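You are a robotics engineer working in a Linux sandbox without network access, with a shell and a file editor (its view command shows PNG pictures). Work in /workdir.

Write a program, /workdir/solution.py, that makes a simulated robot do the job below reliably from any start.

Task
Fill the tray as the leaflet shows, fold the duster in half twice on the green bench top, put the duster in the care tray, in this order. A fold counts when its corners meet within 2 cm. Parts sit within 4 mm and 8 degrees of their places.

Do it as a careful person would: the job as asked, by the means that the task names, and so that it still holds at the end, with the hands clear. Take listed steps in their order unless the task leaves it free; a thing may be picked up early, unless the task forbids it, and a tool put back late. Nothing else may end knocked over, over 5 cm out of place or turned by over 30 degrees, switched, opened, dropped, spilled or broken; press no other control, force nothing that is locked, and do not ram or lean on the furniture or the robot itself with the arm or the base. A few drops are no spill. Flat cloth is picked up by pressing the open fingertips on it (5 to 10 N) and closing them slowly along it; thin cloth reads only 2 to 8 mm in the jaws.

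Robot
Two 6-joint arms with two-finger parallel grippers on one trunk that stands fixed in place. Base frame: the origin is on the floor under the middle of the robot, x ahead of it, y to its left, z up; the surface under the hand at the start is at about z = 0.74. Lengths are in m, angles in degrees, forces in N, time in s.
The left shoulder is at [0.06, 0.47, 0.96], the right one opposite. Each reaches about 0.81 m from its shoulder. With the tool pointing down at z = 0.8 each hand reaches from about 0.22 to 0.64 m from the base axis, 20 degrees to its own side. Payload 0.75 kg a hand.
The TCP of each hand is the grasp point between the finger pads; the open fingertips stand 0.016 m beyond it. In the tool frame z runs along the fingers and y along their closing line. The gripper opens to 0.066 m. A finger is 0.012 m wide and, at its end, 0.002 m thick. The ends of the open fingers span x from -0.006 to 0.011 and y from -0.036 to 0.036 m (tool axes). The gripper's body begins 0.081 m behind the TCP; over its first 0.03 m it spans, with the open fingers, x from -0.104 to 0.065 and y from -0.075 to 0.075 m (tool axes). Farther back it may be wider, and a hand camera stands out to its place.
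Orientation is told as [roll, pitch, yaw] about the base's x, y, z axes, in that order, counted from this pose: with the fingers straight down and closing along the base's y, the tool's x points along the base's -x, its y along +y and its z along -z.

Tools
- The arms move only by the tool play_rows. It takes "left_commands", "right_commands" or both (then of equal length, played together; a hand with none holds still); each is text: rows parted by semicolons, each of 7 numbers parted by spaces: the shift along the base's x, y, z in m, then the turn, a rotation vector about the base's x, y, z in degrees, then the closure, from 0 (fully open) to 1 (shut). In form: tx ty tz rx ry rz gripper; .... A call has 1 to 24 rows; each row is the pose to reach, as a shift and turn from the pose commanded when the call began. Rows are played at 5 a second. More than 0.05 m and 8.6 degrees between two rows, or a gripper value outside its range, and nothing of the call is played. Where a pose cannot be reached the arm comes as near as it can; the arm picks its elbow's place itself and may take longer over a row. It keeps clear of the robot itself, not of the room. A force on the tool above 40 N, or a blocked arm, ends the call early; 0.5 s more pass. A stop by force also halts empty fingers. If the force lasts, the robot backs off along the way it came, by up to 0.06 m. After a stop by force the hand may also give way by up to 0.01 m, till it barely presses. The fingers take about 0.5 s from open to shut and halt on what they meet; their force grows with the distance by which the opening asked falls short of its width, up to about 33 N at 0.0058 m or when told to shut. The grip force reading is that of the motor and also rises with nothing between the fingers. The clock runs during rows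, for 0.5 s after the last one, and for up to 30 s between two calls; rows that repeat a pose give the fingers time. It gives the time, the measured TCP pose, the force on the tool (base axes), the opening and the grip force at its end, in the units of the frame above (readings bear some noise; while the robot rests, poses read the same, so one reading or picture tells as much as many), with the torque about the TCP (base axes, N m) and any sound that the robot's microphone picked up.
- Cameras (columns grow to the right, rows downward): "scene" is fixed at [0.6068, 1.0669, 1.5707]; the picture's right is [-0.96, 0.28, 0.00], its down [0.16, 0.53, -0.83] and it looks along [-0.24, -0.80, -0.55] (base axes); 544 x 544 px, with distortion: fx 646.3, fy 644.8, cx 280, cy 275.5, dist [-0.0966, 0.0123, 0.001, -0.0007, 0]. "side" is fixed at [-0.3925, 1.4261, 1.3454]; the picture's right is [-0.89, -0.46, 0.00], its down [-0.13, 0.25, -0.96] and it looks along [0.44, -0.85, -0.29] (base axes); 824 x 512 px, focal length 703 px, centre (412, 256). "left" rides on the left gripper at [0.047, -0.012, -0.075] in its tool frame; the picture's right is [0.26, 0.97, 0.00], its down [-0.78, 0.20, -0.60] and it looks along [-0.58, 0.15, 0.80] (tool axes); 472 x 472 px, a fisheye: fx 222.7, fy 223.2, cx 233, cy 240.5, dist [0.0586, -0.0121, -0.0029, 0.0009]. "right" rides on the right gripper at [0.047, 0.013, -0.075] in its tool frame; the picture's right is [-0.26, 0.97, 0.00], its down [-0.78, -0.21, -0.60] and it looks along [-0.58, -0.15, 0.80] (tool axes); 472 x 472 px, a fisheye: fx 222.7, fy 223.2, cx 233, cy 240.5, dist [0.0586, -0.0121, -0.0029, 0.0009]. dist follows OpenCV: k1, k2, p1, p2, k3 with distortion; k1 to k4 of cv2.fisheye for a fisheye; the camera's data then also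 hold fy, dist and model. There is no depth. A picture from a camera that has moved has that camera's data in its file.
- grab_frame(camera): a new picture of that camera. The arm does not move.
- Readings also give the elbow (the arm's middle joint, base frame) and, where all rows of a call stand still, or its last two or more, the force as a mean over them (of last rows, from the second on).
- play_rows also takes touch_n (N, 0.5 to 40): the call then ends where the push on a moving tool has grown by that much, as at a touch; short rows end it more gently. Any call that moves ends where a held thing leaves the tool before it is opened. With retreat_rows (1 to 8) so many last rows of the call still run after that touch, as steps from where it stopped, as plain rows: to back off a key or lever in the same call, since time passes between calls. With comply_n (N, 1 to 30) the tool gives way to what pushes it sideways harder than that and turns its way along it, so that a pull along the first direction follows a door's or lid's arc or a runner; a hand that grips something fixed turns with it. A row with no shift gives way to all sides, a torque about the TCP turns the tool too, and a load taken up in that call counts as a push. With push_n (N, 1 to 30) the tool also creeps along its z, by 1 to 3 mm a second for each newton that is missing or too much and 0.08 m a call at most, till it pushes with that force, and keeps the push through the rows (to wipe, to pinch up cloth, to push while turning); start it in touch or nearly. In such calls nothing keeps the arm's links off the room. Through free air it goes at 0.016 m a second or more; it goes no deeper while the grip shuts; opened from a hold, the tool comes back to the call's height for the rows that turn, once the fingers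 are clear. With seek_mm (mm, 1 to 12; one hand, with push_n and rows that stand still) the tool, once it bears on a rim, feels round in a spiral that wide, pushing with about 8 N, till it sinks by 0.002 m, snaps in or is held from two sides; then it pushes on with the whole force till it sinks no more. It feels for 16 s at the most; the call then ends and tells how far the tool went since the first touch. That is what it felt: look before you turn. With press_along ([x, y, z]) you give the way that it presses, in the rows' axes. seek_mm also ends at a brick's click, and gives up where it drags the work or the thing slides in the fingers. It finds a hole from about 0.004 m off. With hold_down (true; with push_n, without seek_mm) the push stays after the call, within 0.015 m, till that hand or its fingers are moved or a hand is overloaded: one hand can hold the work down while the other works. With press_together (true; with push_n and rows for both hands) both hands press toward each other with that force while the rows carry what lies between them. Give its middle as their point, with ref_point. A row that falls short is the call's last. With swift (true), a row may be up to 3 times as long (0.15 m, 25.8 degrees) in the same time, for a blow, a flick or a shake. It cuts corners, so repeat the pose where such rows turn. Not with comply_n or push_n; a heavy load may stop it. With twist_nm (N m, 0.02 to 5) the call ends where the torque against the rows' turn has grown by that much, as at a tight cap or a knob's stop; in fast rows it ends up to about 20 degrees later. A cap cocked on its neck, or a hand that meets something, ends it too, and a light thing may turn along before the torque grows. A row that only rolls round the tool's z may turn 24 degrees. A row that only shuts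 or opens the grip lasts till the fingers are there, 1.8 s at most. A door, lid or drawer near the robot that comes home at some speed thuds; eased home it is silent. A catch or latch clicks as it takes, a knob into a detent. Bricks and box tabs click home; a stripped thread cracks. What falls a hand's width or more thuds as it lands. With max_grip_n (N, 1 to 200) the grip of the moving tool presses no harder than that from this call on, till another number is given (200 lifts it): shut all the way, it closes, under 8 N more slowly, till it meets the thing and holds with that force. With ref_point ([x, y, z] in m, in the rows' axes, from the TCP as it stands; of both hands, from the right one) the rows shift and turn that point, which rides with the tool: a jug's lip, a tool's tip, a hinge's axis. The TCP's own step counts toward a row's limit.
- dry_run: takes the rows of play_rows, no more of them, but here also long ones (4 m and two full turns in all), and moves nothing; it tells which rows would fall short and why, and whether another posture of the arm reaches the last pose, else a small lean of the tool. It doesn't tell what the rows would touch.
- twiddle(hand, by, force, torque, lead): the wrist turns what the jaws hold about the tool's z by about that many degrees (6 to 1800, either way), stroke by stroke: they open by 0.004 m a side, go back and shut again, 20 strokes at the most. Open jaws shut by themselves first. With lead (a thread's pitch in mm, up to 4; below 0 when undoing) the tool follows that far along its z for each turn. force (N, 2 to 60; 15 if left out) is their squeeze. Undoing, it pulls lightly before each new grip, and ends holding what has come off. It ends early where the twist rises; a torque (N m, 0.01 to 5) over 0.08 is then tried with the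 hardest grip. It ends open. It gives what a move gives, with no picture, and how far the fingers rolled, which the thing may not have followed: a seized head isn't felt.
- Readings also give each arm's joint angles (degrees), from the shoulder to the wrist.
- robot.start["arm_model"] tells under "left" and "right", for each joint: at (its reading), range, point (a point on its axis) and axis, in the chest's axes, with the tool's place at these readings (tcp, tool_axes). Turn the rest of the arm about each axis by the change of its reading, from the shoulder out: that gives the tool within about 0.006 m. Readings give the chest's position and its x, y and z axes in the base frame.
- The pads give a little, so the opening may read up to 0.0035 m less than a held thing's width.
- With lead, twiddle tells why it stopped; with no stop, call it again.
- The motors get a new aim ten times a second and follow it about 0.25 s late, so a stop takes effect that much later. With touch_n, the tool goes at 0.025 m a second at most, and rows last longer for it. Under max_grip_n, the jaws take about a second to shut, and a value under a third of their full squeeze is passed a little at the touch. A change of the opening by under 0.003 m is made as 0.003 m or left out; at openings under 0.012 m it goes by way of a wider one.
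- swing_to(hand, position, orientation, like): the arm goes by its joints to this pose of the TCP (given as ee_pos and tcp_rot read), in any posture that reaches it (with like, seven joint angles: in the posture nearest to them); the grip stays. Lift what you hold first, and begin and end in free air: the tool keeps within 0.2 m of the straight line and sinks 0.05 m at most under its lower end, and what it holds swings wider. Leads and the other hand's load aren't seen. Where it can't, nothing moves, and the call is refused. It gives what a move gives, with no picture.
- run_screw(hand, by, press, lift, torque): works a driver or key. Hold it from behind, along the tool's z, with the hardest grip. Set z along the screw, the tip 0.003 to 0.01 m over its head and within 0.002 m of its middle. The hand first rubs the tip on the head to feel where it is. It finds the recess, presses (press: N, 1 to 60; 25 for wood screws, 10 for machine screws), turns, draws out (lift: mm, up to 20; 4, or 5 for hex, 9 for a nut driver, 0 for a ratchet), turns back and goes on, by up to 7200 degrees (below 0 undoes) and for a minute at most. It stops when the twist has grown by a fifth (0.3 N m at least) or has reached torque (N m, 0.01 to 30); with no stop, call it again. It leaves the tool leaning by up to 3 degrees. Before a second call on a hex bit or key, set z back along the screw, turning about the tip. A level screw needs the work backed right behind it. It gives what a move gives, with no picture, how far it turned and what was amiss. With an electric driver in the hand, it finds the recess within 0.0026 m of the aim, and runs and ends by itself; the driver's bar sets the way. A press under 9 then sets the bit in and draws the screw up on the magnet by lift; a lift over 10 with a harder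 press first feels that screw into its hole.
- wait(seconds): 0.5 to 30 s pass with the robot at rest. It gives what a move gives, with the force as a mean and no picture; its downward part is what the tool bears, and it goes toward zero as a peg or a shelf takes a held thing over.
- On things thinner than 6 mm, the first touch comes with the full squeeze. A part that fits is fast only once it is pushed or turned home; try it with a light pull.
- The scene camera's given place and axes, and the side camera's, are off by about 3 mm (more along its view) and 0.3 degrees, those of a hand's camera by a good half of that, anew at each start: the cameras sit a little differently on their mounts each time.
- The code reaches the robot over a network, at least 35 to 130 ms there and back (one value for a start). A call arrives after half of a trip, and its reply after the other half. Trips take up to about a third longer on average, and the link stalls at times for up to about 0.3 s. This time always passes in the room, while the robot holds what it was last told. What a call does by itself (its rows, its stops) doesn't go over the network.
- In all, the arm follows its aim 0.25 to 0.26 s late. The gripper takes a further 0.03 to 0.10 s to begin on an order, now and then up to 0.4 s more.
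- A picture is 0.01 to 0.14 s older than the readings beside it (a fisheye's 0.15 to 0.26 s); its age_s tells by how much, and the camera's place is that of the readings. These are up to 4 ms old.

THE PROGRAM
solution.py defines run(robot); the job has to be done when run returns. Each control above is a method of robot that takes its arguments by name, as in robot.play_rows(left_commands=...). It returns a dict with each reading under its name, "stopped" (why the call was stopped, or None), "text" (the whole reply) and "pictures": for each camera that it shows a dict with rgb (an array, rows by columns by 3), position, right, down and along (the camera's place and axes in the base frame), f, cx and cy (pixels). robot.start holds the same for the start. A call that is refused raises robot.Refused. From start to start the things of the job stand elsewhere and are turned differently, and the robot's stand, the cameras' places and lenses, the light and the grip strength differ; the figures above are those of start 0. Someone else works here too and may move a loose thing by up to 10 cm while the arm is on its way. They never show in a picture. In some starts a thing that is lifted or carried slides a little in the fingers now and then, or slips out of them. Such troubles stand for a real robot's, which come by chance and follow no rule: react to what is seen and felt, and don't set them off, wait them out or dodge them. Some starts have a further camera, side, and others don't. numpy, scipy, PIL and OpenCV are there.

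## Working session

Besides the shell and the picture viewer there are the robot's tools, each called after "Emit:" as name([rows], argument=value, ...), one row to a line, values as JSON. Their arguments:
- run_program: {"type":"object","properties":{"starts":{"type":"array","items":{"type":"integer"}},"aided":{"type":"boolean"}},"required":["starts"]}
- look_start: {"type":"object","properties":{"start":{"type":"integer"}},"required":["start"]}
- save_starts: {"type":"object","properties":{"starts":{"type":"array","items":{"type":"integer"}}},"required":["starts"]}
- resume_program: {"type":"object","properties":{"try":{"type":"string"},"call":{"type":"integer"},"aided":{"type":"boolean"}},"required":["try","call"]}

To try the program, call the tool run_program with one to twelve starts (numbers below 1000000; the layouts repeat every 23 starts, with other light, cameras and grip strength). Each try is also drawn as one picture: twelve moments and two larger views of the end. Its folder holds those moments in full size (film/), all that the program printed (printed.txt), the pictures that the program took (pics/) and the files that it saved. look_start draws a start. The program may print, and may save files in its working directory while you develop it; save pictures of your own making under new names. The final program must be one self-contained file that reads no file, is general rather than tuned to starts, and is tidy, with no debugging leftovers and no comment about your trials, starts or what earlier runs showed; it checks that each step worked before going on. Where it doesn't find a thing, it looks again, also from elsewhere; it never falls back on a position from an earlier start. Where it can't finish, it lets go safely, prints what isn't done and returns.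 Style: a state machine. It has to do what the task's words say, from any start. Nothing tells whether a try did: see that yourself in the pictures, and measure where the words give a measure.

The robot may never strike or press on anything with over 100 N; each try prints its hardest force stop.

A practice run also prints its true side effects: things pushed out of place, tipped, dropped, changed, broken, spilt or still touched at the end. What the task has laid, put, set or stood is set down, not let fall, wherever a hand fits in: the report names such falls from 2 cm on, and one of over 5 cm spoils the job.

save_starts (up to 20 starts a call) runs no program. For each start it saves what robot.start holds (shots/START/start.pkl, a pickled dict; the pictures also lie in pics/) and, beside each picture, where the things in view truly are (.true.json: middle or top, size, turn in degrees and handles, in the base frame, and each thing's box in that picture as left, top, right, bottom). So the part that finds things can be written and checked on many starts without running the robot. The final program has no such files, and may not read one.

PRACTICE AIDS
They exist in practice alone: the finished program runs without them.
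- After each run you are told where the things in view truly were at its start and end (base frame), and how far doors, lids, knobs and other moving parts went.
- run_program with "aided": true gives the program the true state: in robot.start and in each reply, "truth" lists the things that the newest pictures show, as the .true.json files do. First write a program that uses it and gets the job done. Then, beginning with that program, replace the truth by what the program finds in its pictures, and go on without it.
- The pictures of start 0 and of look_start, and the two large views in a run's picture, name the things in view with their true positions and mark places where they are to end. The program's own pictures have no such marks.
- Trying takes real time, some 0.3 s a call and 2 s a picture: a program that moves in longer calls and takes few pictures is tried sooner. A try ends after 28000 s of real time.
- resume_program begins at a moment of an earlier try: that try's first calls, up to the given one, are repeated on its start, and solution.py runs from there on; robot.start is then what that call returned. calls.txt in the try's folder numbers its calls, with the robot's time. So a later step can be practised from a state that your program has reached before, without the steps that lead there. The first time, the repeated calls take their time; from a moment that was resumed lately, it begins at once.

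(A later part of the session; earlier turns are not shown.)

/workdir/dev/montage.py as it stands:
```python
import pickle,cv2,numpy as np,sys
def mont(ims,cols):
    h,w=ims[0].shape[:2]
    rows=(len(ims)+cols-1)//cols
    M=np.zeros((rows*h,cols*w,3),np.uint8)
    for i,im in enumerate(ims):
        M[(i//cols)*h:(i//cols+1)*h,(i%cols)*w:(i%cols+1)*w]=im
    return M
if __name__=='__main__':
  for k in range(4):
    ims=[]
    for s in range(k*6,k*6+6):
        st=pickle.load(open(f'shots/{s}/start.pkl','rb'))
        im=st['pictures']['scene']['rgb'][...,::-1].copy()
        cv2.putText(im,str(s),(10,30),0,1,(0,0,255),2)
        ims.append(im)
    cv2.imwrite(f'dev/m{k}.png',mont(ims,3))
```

View /workdir/dev/m0.png

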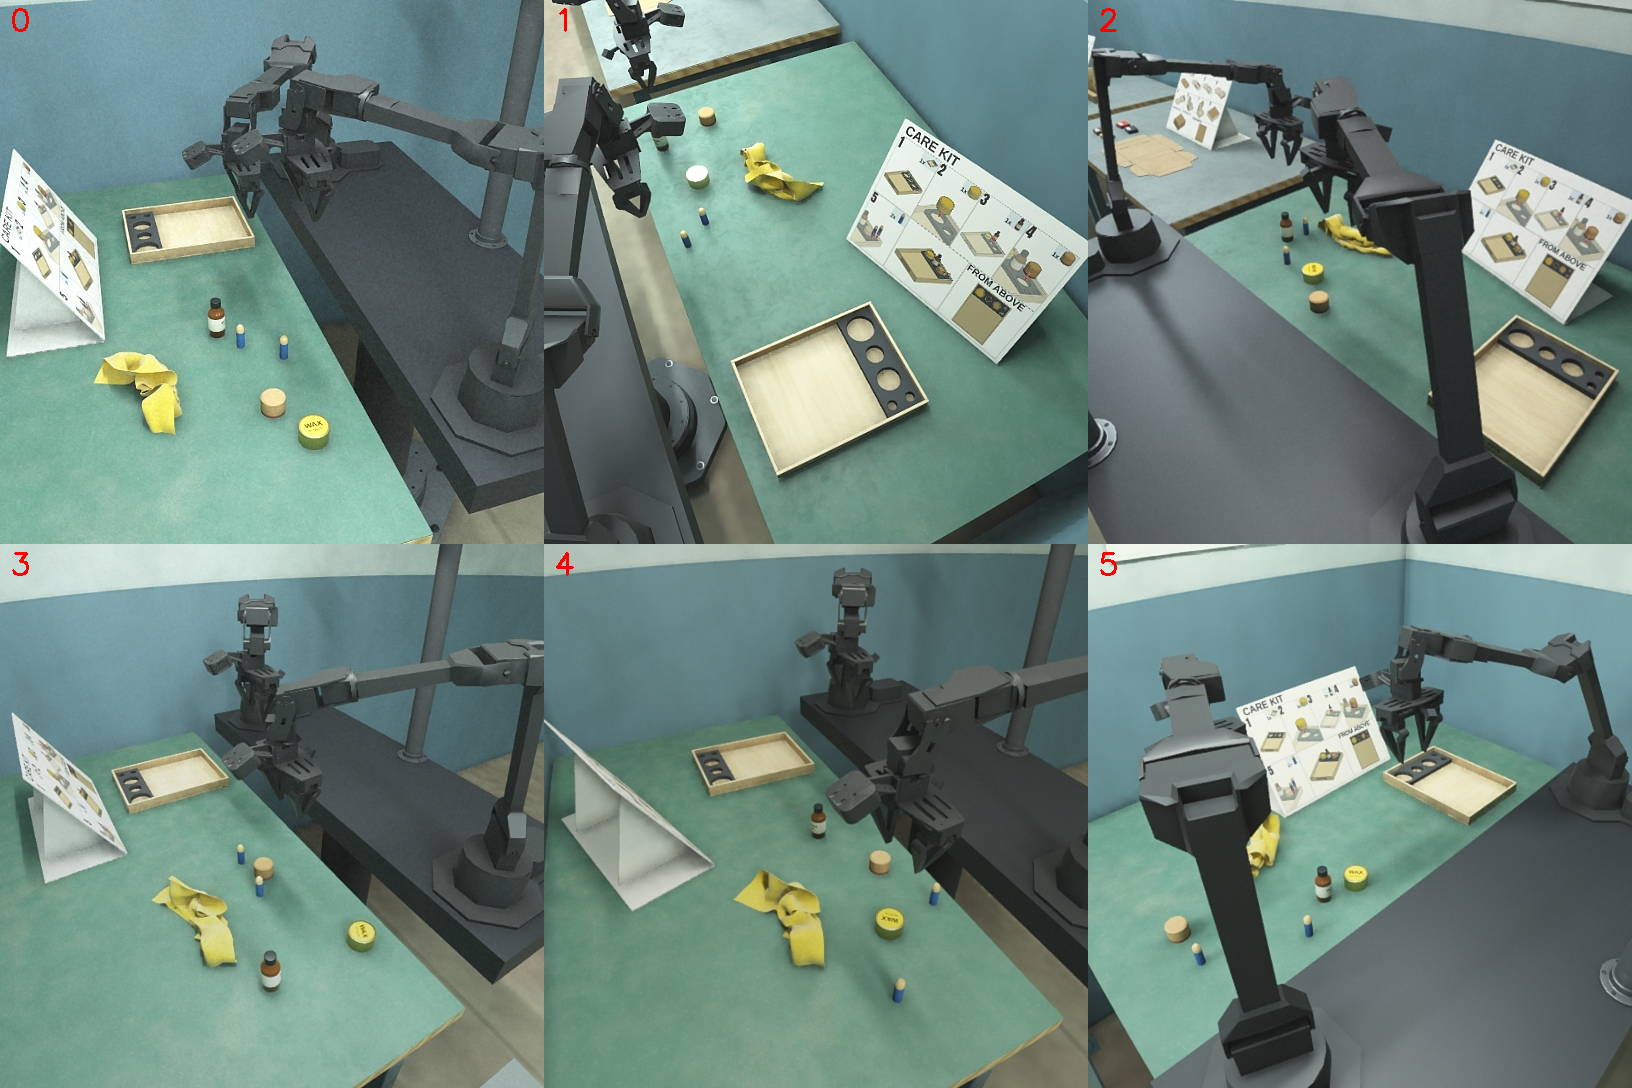

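View /workdir/dev/m1.png

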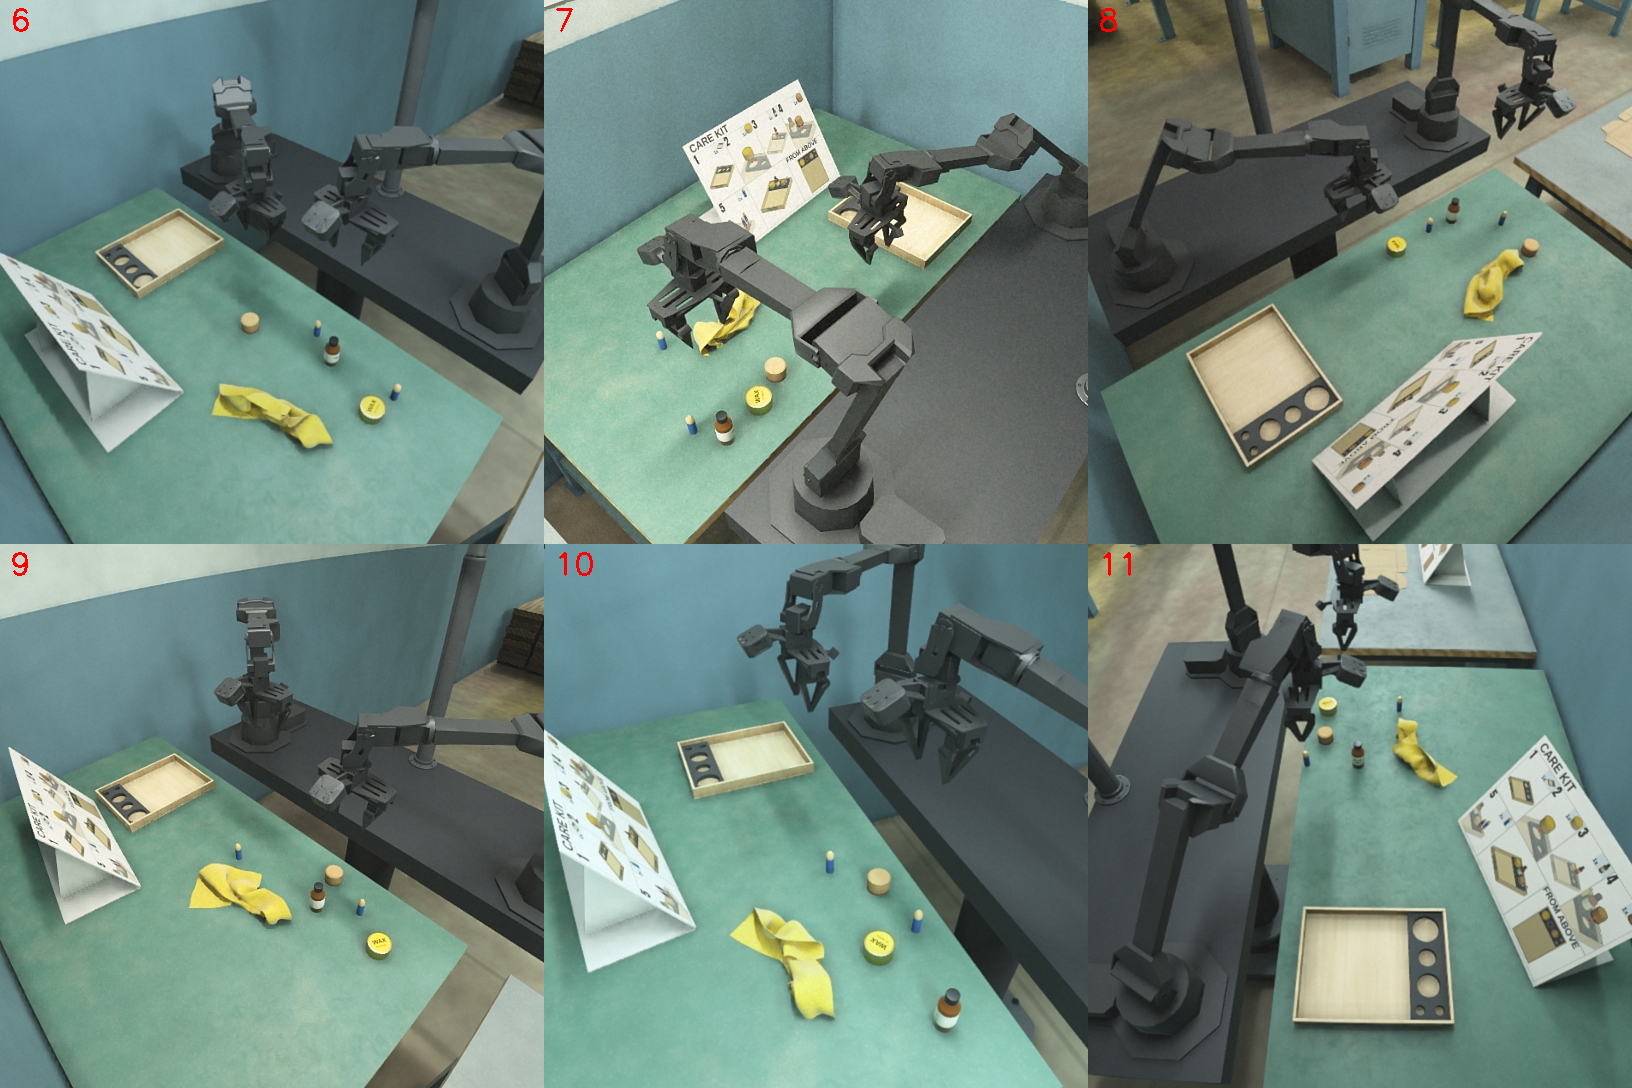

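View /workdir/dev/m2.png

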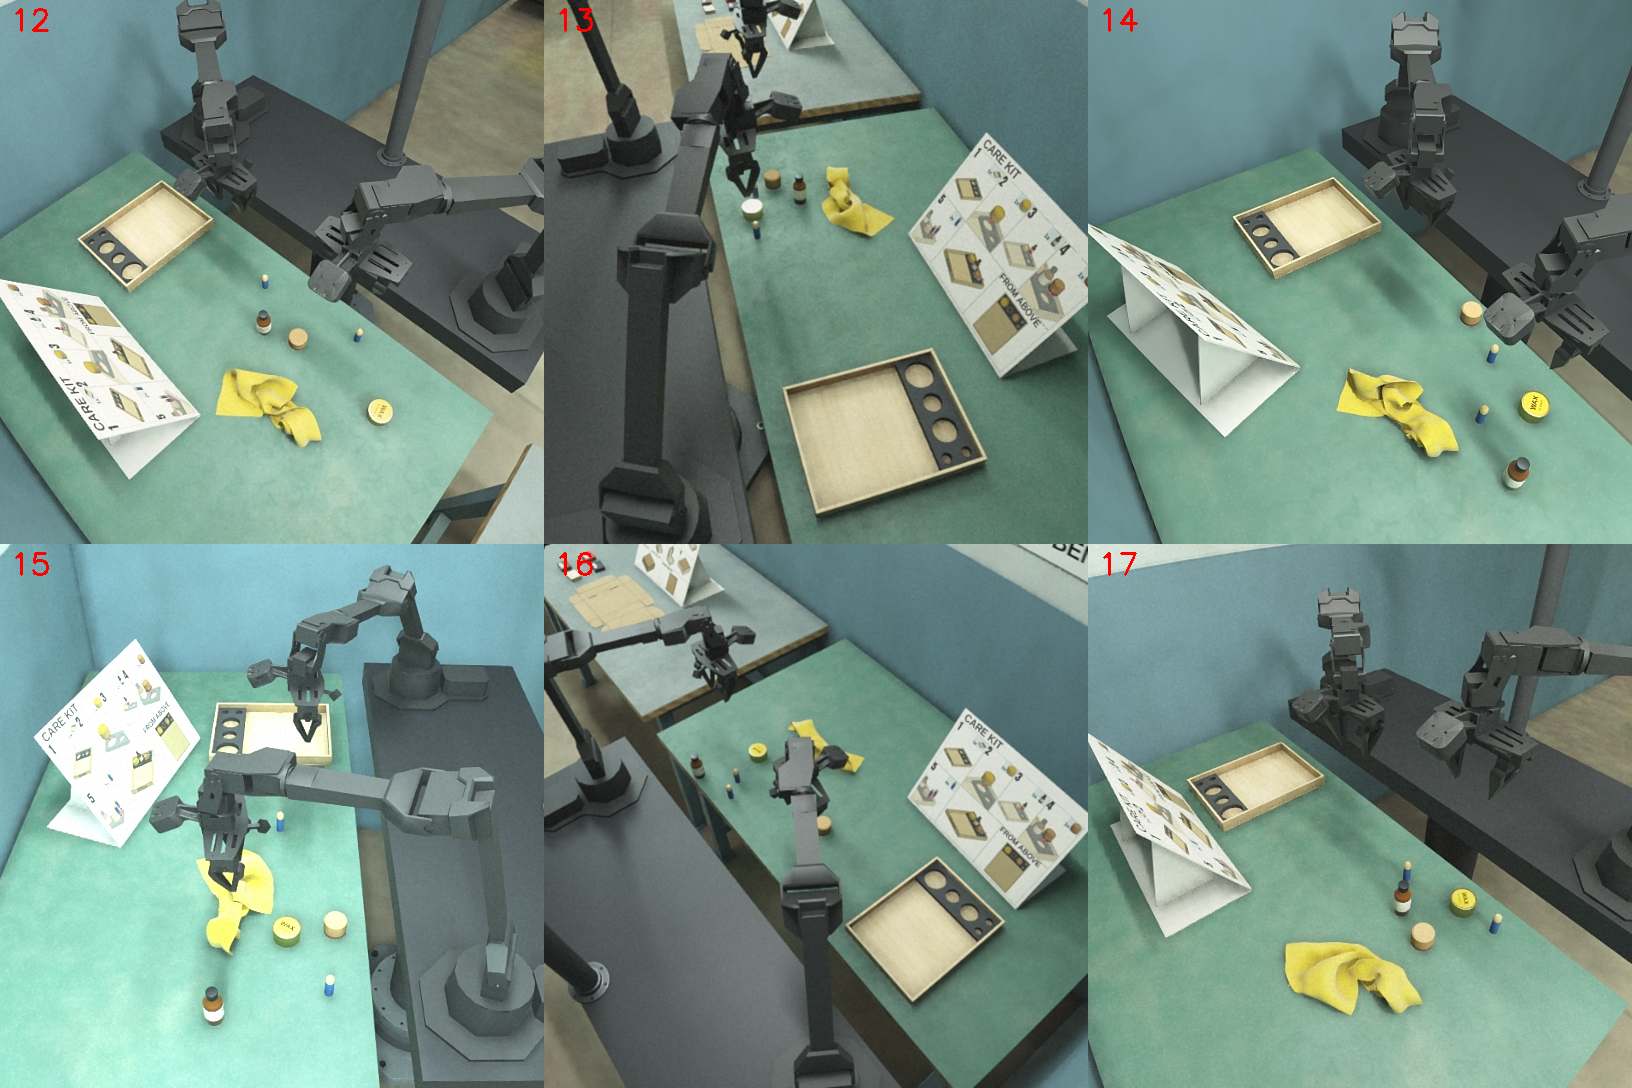

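View /workdir/dev/m3.png

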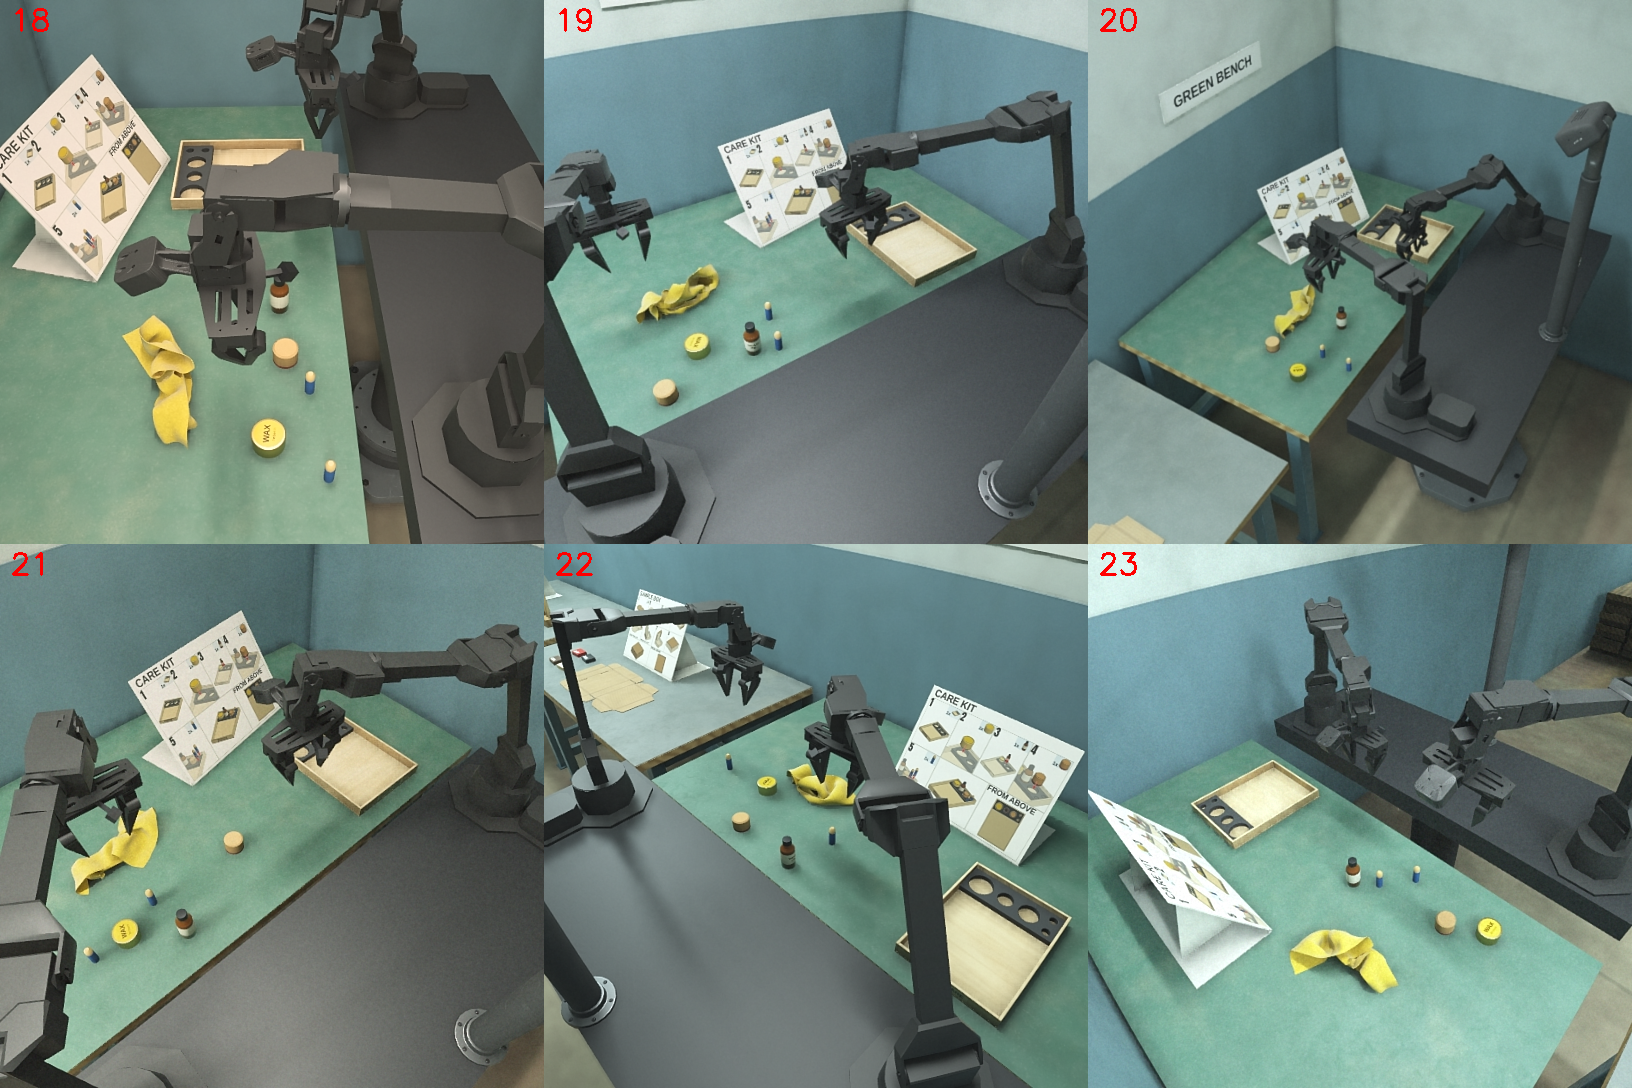

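```bash
cd /workdir; python3 - <<'E'
import pickle,cv2,numpy as np
st=pickle.load(open('shots/1/start.pkl','rb'))
im=st['pictures']['scene']['rgb'][...,::-1]
src=np.float32([[362,120],[560,262],[454,363],[303,240]])
dst=np.float32([[0,0],[1400,0],[1400,1000],[0,1000]])
cv2.imwrite('dev/a.png',cv2.warpPerspective(im,cv2.getPerspectiveTransform(src,dst),(1400,1000),flags=cv2.INTER_CUBIC))
E
```

```text
(no output)
```

View /workdir/dev/a.png

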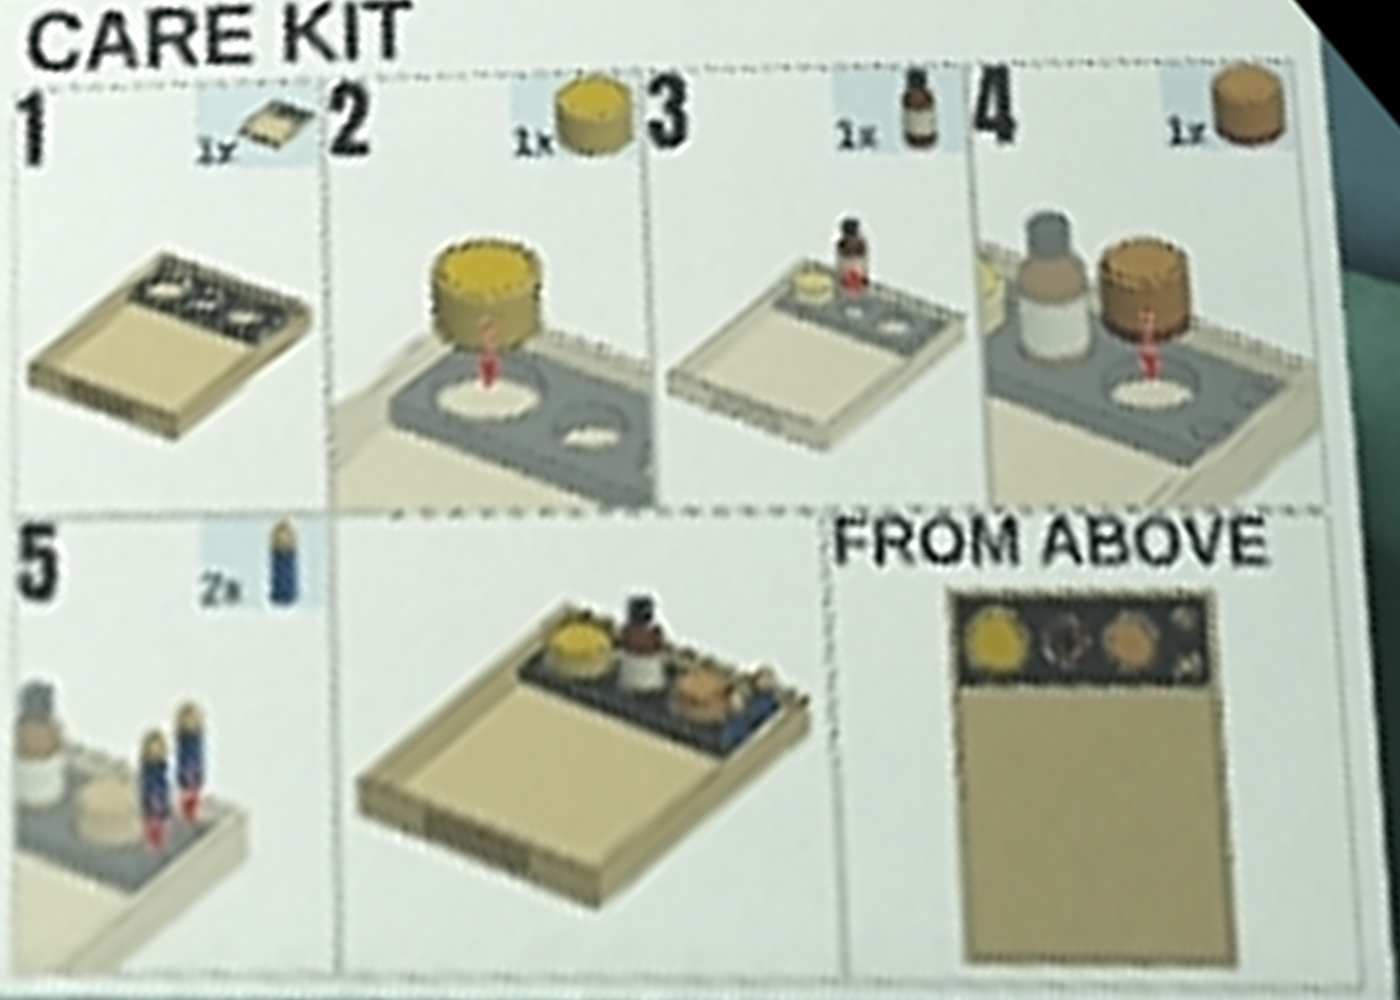

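```bash
cd /workdir; cat > solution.py <<'E'
import time, os, numpy as np
def show(tag, r):
    print('----', tag, 'keys', [k for k in r if k not in ('text',)], 'pics', list(r.get('pictures', {})))
    print(r['text'])
def run(robot):
    print(os.getcwd(), os.listdir('.'), os.path.exists('/workdir/dev/montage.py'), os.cpu_count())
    print([a for a in dir(robot) if not a.startswith('_')])
    t=time.time()
    print(robot.start.get('truth'))
    r=robot.play_rows(left_commands='0.04 0 0 0 0 0 0;0.08 0 -0.02 0 0 0 0;0.12 0 -0.04 0 0 0 0;0.16 0 -0.06 0 0 0 0;0.2 0 -0.08 0 0 0 0;0.24 0 -0.1 0 0 0 0')
    show('move', r); print('t',time.time()-t); t=time.time()
    r=robot.grab_frame(camera='left'); show('grab', r); print('t',time.time()-t); t=time.time()
    print({k:v for k,v in r['pictures']['left'].items() if k!='rgb'})
    r=robot.wait(seconds=1); show('wait', r); print('t',time.time()-t); t=time.time()
    r=robot.dry_run(left_commands='0.1 0 0 0 0 0 0;0.2 0 0 0 0 0 0;0.3 0 0 0 0 0 0'); show('dry', r); print('t',time.time()-t); t=time.time()
    r=robot.swing_to(hand='right', position=[0.42,-0.375,0.92], orientation=[0,0,0]); show('swing', r); print('t',time.time()-t); t=time.time()
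    r=robot.grab_frame(camera='right'); show('grab', r); print('t',time.time()-t); t=time.time()
    r=robot.play_rows(right_commands='0 0 0 0 0 0 1;0 0 0 0 0 0 1');show('shut', r); print('t',time.time()-t); t=time.time()
    r=robot.grab_frame(camera='right'); print('t',time.time()-t); t=time.time()
    r=robot.grab_frame(camera='scene'); print('t',time.time()-t); t=time.time()
    r=robot.grab_frame(camera='side'); print('t',time.time()-t); t=time.time()
    open('hello.txt','w').write('x')
E
```

```text
(no output)
```

Emit:
run_program(starts=[0], aided=true)

```text
start 0: the program ran to its end; ended at 7 s after 10 calls; force stops 0; side effects: none; picture: runs/003_start0/film.png
truly, at the start (base frame, m): wax tin middle [0.338, 0.373, 0.755], turned -179.0 degrees; oil bottle middle [0.436, 0.051, 0.782], turned -117.0 degrees; cork sanding block middle [0.385, 0.289, 0.757], turned -34.0 degrees; filler stick middle [0.327, 0.159, 0.766], turned 64.0 degrees; filler stick middle [0.399, 0.103, 0.766], turned 143.0 degrees; duster middle [0.587, 0.19, 0.762], its own corners [[0.561, 0.305, 0.745], [0.565, 0.2, 0.741], [0.689, 0.135, 0.741], [0.544, 0.22, 0.779]], 20% lying open; green bench top top [0.608, -0.05, 0.74], turned -90.0 degrees; care tray top [0.391, -0.375, 0.744], turned -90.0 degrees; care tray middle [0.428, -0.375, 0.755], turned -90.0 degrees; leaflet middle [0.753, -0.193, 0.873], turned -91.0 degrees
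truly, at the end (base frame, m): wax tin middle [0.338, 0.373, 0.755], turned -179.0 degrees; oil bottle middle [0.436, 0.051, 0.782], turned -117.0 degrees; cork sanding block middle [0.385, 0.289, 0.757], turned -34.0 degrees; filler stick middle [0.327, 0.159, 0.766], turned 64.0 degrees; filler stick middle [0.399, 0.103, 0.766], turned 143.0 degrees; duster middle [0.587, 0.19, 0.762], its own corners [[0.561, 0.305, 0.745], [0.565, 0.2, 0.741], [0.689, 0.135, 0.741], [0.544, 0.22, 0.779]], 20% lying open; green bench top top [0.608, -0.05, 0.74], turned -90.0 degrees; care tray top [0.391, -0.375, 0.744], turned -90.0 degrees; care tray middle [0.428, -0.375, 0.755], turned -90.0 degrees; leaflet middle [0.753, -0.193, 0.873], turned -91.0 degrees
 'left_torque', 'left_gripper_width', 'left_gripper_force', 'left_joint angles', 'left_elbow', 'right_ee_pos', 'right_tcp_rot', 'right_ft_force', 'right_torque', 'right_gripper_width', 'right_gripper_force', 'right_joint angles', 'right_elbow', 'chest position', 'chest axes', 'truth', 'pictures'] pics []
clock: 5.3
left_ee_pos: [0.5413, 0.1806, 0.9797]
left_tcp_rot: [0.5, 0.6, 0.1]
left_ft_force: [-1.4, 0.1, 0.3]
left_torque: [-0.02, -0.08, 0.0]
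left_gripper_width: 0.066
left_gripper_force: 0.0
left_joint angles: [31.0, 55.0, 0.0, 16.2, 0.0, 109.6, 31.0]
left_elbow: [0.3, 0.3259, 1.0831]
right_ee_pos: [0.4185, -0.3746, 0.91]
right_tcp_rot: [-0.4, 1.6, -0.1]
right_ft_force: [2.9, 0.0, -0.3]
right_torque: [0.03, 0.06, -0.02]
right_gripper_width: 0.066
right_gripper_force: 0.1
right_joint angles: [14.9, 9.7, 0.0, 107.3, 0.0, 64.7, 14.9]
right_elbow: [0.1659, -0.4421, 1.246]
chest position: [0.0001, -0.0001, 0.9598]
chest axes: [[1.0, -0.0001, 0.0], [0.0001, 1.0, 0.0], [0.0, 0.0, 1.0]]
t 1.37492036819458
---- grab keys ['stopped', 'taken', 'truth', 'pictures'] pics ['right']
taken
t 1.2779221534729004
---- shut keys ['stopped', 'clock', 'left_ee_pos', 'left_tcp_rot', 'left_ft_force', 'left_mean force', 'left_torque', 'left_gripper_width', 'left_gripper_force', 'left_joint angles', 'left_elbow', 'right_ee_pos', 'right_tcp_rot', 'right_ft_force', 'right_mean force', 'right_torque', 'right_gripper_width', 'right_gripper_force', 'right_joint angles', 'right_elbow', "right joints allow a turn about the tool's z of", 'chest position', 'chest axes', 'truth', 'pictures'] pics []
clock: 6.8
left_ee_pos: [0.5413, 0.1806, 0.9796]
left_tcp_rot: [0.5, 0.7, 0.1]
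left_ft_force: [-0.3, 1.1, -0.9]
left_mean force: [-1.08, 0.52, -0.24]
left_torque: [-0.01, -0.03, 0.0]
left_gripper_width: 0.066
left_gripper_force: 0.0
left_joint angles: [31.0, 55.1, 0.0, 16.2, 0.0, 109.6, 31.0]
left_elbow: [0.3, 0.3259, 1.0831]
right_ee_pos: [0.4177, -0.375, 0.9101]
right_tcp_rot: [-0.4, 1.5, 0.0]
right_ft_force: [1.5, 1.4, -1.4]
right_mean force: [2.42, 1.09, -0.38]
right_torque: [-0.03, 0.06, 0.02]
right_gripper_width: 0.0
right_gripper_force: 25.8
right_joint angles: [14.9, 9.5, 0.0, 107.5, 0.0, 64.6, 14.9]
right_elbow: [0.165, -0.442, 1.2461]
right joints allow a turn about the tool's z of: [160.0, -190.0]
chest position: [0.0001, -0.0001, 0.9598]
chest axes: [[1.0, 0.0, 0.0], [0.0, 1.0, 0.0], [0.0, 0.0, 1.0]]
t 1.267024040222168
t 0.9206554889678955
t 0.965177059173584
t 0.7963595390319824
```

```bash
cd /workdir; ls -R runs/003_start0; cat runs/003_start0/printed.txt | cut -c1-900 | head -90; cat runs/003_start0/calls.txt
```

```text
runs/003_start0:
calls.txt
film
film.png
hello.txt
pics
printed.txt
solution.py

runs/003_start0/film:
00_0s.png
01_0s.png
02_5s.png
03_5s.png
04_5s.png
05_5s.png
06_7s.png
07_7s.png
08_7s.png
09_7s.png
10_7s.png
11_7s.png

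runs/003_start0/pics:
000_left.json
000_left.png
000_right.json
000_right.png
000_scene.json
000_scene.png
000_side.json
000_side.png
002_left.json
002_left.png
007_right.json
007_right.png
009_right.json
009_right.png
010_scene.json
010_scene.png
011_side.json
011_side.png
/workdir/runs/003_start0 ['.link', 'solution.py', 'printed.txt', 'pics'] True 2
['Refused', 'start']
[{'name': 'wax tin', 'centre': [0.338, 0.373, 0.755], 'size': [0.053, 0.053, 0.031], 'yaw': -179.0, 'tilt': 0, 'foot_top_z': [0.74, 0.771]}, {'name': 'oil bottle', 'centre': [0.436, 0.051, 0.782], 'size': [0.034, 0.034, 0.084], 'yaw': -117.0, 'tilt': 0, 'foot_top_z': [0.74, 0.824]}, {'name': 'cork sanding block', 'centre': [0.385, 0.289, 0.757], 'size': [0.044, 0.044, 0.034], 'yaw': -34.0, 'tilt': 0, 'foot_top_z': [0.74, 0.774]}, {'name': 'filler stick', 'centre': [0.327, 0.159, 0.766], 'size': [0.016, 0.016, 0.052], 'yaw': 64.0, 'tilt': 0, 'foot_top_z': [0.74, 0.792]}, {'name': 'filler stick', 'centre': [0.399, 0.103, 0.766], 'size': [0.016, 0.016, 0.052], 'yaw': 143.0, 'tilt': 0, 'foot_top_z': [0.74, 0.792]}, {'name': 'duster', 'centre': [0.587, 0.19, 0.762], 'corners': [[0.542, 0.256, 0.741], [0.594, 0.102, 0.76], [0.689, 0.135, 0.741], [0.561, 0.305, 0.745]], 'top_z': 0.805, 'own_cor
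---- move keys ['stopped', 'clock', 'left_ee_pos', 'left_tcp_rot', 'left_ft_force', 'left_torque', 'left_gripper_width', 'left_gripper_force', 'left_joint angles', 'left_elbow', 'right_ee_pos', 'right_tcp_rot', 'right_ft_force', 'right_torque', 'right_gripper_width', 'right_gripper_force', 'right_joint angles', 'right_elbow', "left joints allow a turn about the tool's z of", 'chest position', 'chest axes', 'truth', 'pictures'] pics []
clock: 1.9
left_ee_pos: [0.5392, 0.1817, 0.9766]
left_tcp_rot: [0.9, 1.4, 0.1]
left_ft_force: [-3.2, 1.4, -0.3]
left_torque: [-0.03, 0.03, -0.01]
left_gripper_width: 0.066
left_gripper_force: 0.0
left_joint angles: [31.0, 54.9, 0.0, 17.2, 0.0, 109.6, 31.0]
left_elbow: [0.3001, 0.3258, 1.084]
right_ee_pos: [0.3491, -0.0472, 0.9748]
right_tcp_rot: [-0.7, 0.6, 0.3]
right_ft_force: [1.4, 2.4, 0.7]
right_torque: [-0.06, 0.03, 0.01]
right_gripper_width: 0.066
right_gripper_force: 0.0
right_joint angles: [55.6, 33.5, 0.0, 57.0, 0.1, 90.4, 55.2]
right_elbow: [0.1819, -0.292, 1.177]
left joints allow a turn about the tool's z of: [200.0, -140.0]
chest position: [0.0001, -0.0001, 0.9598]
chest axes: [[1.0, 0.0, 0.0], [0.0, 1.0, 0.0], [0.0, 0.0, 1.0]]
t 1.5995266437530518
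---- grab keys ['stopped', 'taken', 'truth', 'pictures'] pics ['left']
taken
t 1.0018951892852783
{'position': array([0.4938, 0.1683, 1.0527]), 'right': array([-0.2559,  0.9665,  0.0181]), 'down': array([0.7889, 0.198 , 0.5816]), 'along': array([ 0.5586,  0.1631, -0.8132]), 'f': 222.7, 'cx': 233.0, 'cy': 240.5, 'fy': 223.2, 'dist': array([ 0.0586, -0.0121, -0.0029,  0.0009]), 'model': 'fisheye', 'age_s': 0.216}
---- wait keys ['stopped', 'clock', 'left_ee_pos', 'left_tcp_rot', 'left_ft_force', 'left_mean force', 'left_torque', 'left_gripper_width', 'left_gripper_force', 'left_joint angles', 'left_elbow', 'right_ee_pos', 'right_tcp_rot', 'right_ft_force', 'right_mean force', 'right_torque', 'right_gripper_width', 'right_gripper_force', 'right_joint angles', 'right_elbow', 'chest position', 'chest axes', 'truth', 'pictures'] pics []
clock: 3.6
left_ee_pos: [0.5414, 0.1807, 0.98]
left_tcp_rot: [0.4, 0.6, 0.1]
left_ft_force: [0.5, -1.3, 1.1]
left_mean force: [0.71, -0.27, 0.75]
left_torque: [0.03, 0.07, 0.01]
left_gripper_width: 0.066
left_gripper_force: 0.1
left_joint angles: [31.0, 55.0, 0.0, 16.2, 0.0, 109.6, 31.0]
left_elbow: [0.3, 0.3259, 1.0831]
right_ee_pos: [0.349, -0.0473, 0.9748]
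right_tcp_rot: [-0.7, 0.6, 0.3]
right_ft_force: [1.0, 2.6, 1.0]
right_mean force: [1.75, 2.11, 0.47]
right_torque: [0.0, 0.07, 0.02]
right_gripper_width: 0.066
right_gripper_force: 0.1
right_joint angles: [55.6, 33.5, 0.0, 57.1, 0.1, 90.4, 55.2]
right_elbow: [0.1819, -0.292, 1.177]
chest position: [0.0001, -0.0001, 0.9598]
chest axes: [[1.0, 0.0, 0.0], [0.0, 1.0, 0.0], [0.0, 0.0, 1.0]]
t 1.115283489227295
---- dry keys ['stopped', 'left hand would fall short', 'truth', 'pictures'] pics []
left hand would fall short: row 1, 2, 3 (row 1: the arm is stretched; short by 0.101 m and 0.0 degrees; no clear posture reaches the last pose from here)
t 0.21971940994262695
---- swing keys ['stopped', 'clock', 'left_ee_pos', 'left_tcp_rot', 'left_ft_force', 'left_torque', 'left_gripper_width', 'left_gripper_force', 'left_joint angles', 'left_elbow', 'right_ee_pos', 'right_tcp_rot', 'right_ft_force', 'right_torque', 'right_gripper_width', 'right_gripper_force', 'right_joint angles', 'right_elbow', 'chest position', 'chest axes', 'truth', 'pictures'] pics []
clock: 5.3
left_ee_pos: [0.5413, 0.1806, 0.9797]
left_tcp_rot: [0.5, 0.6, 0.1]
left_ft_force: [-1.4, 0.1, 0.3]
left_torque: [-0.02, -0.08, 0.0]
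left_gripper_width: 0.066
left_gripper_force: 0.0
left_joint angles: [31.0, 55.0, 0.0, 16.2, 0.0, 109.6, 31.0]
left_elbow: [0.3, 0.3259, 1.0831]
right_ee_pos: [0.4185, -0.3746, 0.91]
right_tcp_rot: [-0.4, 1.6, -0.1]
right_ft_force: [2.9, 0.0, -0.3]
right_torque: [0.03, 0.06, -0.02]
right_gripper_width: 0.066
right_gripper_force: 0.1
right_joint angles: [14.9, 9.7, 0.0, 107.3, 0.0, 64.7, 14.9]
right_elbow: [0.1659, -0.4421, 1.246]
chest position: [0.0001, -0.0001, 0.9598]
chest axes: [[1.0, -0.0001, 0.0], [0.0001, 1.0, 0.0], [0.0, 0.0, 1.0]]
t 1.37492036819458
---- grab keys ['stopped', 'taken', 'truth', 'pictures'] pics ['right']
taken
t 1.2779221534729004
---- shut keys ['stopped', 'clock', 'left_ee_pos', 'left_tcp_rot', 'left_ft_force', 'left_mean force', 'left_torque', 'left_gripper_width', 'left_gripper_force', 'left_joint angles', 'left_elbow', 'right_ee_pos', 'right_tcp_rot', 'right_ft_force', 'right_mean force', 'right_torque', 'right_gripper_width', 'right_gripper_force', 'right_joint angles', 'right_elbow', "right joints allow a turn about the tool's z of", 'chest position', 'chest axes', 'truth', 'pictures'] pics []
clock: 6.8
left_ee_pos: [0.5413, 0.1806, 0.9796]
left_tcp_rot: [0.5, 0.7, 0.1]
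left_ft_force: [-0.3, 1.1, -0.9]
left_mean force: [-1.08, 0.52, -0.24]
left_torque: [-0.01, -0.03, 0.0]
left_gripper_width: 0.066
left_gripper_force: 0.0
left_joint angles: [31.0, 55.1, 0.0, 16.2, 0.0, 109.6, 31.0]
left_elbow: [0.3, 0.3259, 1.0831]
1 1.9 s play_rows
2 2.0 s grab_frame
3 3.6 s wait
4 3.6 s dry_run
5 5.3 s swing_to
6 5.4 s grab_frame
7 6.8 s play_rows
8 6.8 s grab_frame
9 6.9 s grab_frame
10 7.0 s grab_frame
```

View /workdir/runs/003_start0/film.png

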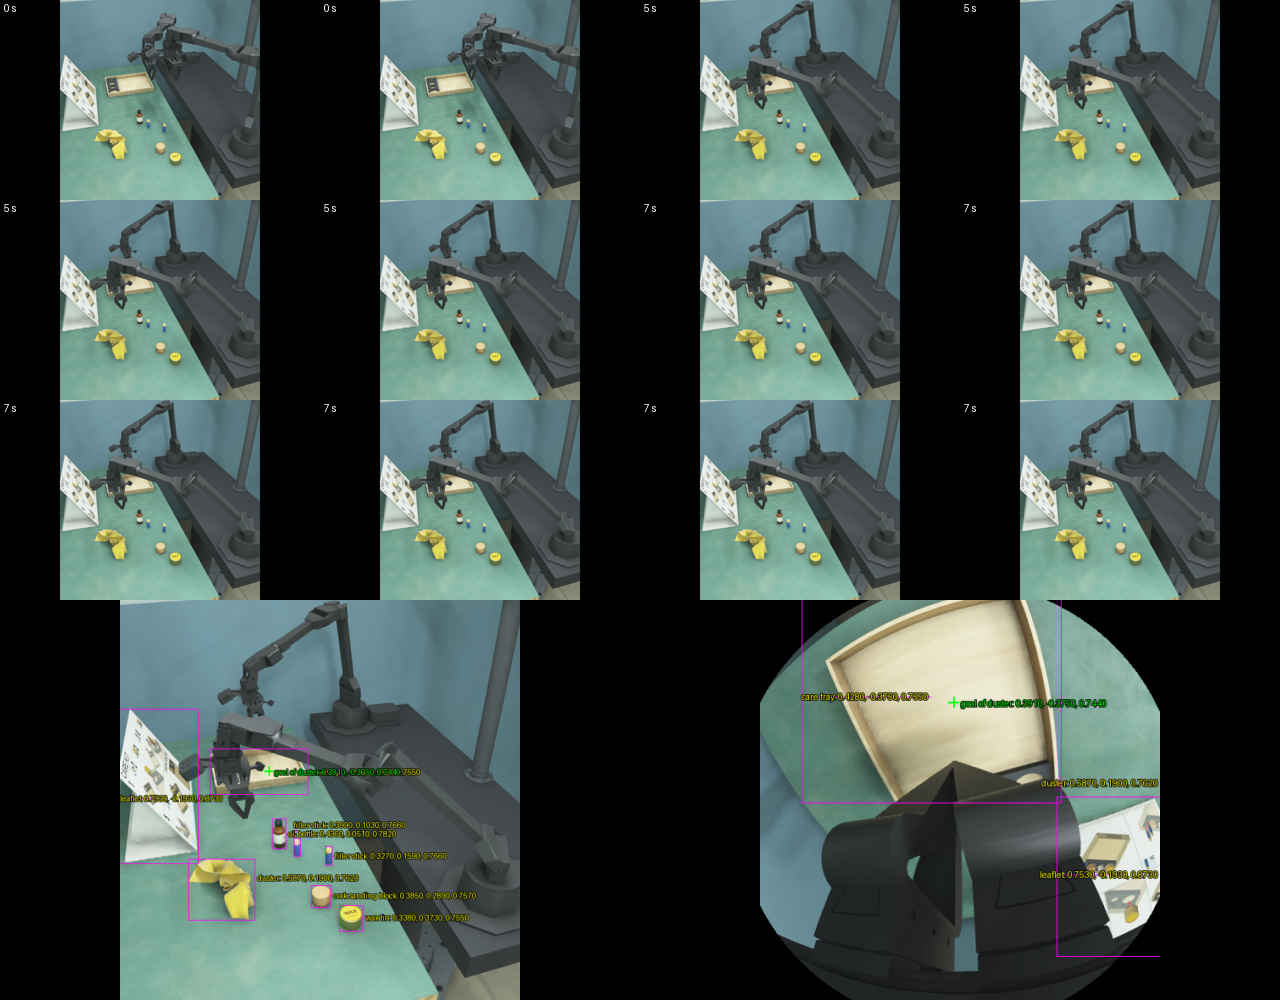

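```bash
cd /workdir; python3 - <<'E'
import cv2,numpy as np
ims=[cv2.resize(cv2.imread(f'runs/003_start0/pics/{n}.png'),None,fx=1.7,fy=1.7,interpolation=cv2.INTER_CUBIC) for n in ('002_left','007_right')]
cv2.imwrite('dev/a.png',np.hstack(ims))
E
which gcc g++ cc clang; pip list 2>/dev/null
```

```text
which: no gcc in (/usr/local/sbin:/usr/local/bin:/usr/sbin:/usr/bin:/sbin:/bin)
which: no g++ in (/usr/local/sbin:/usr/local/bin:/usr/sbin:/usr/bin:/sbin:/bin)
which: no cc in (/usr/local/sbin:/usr/local/bin:/usr/sbin:/usr/bin:/sbin:/bin)
which: no clang in (/usr/local/sbin:/usr/local/bin:/usr/sbin:/usr/bin:/sbin:/bin)
```

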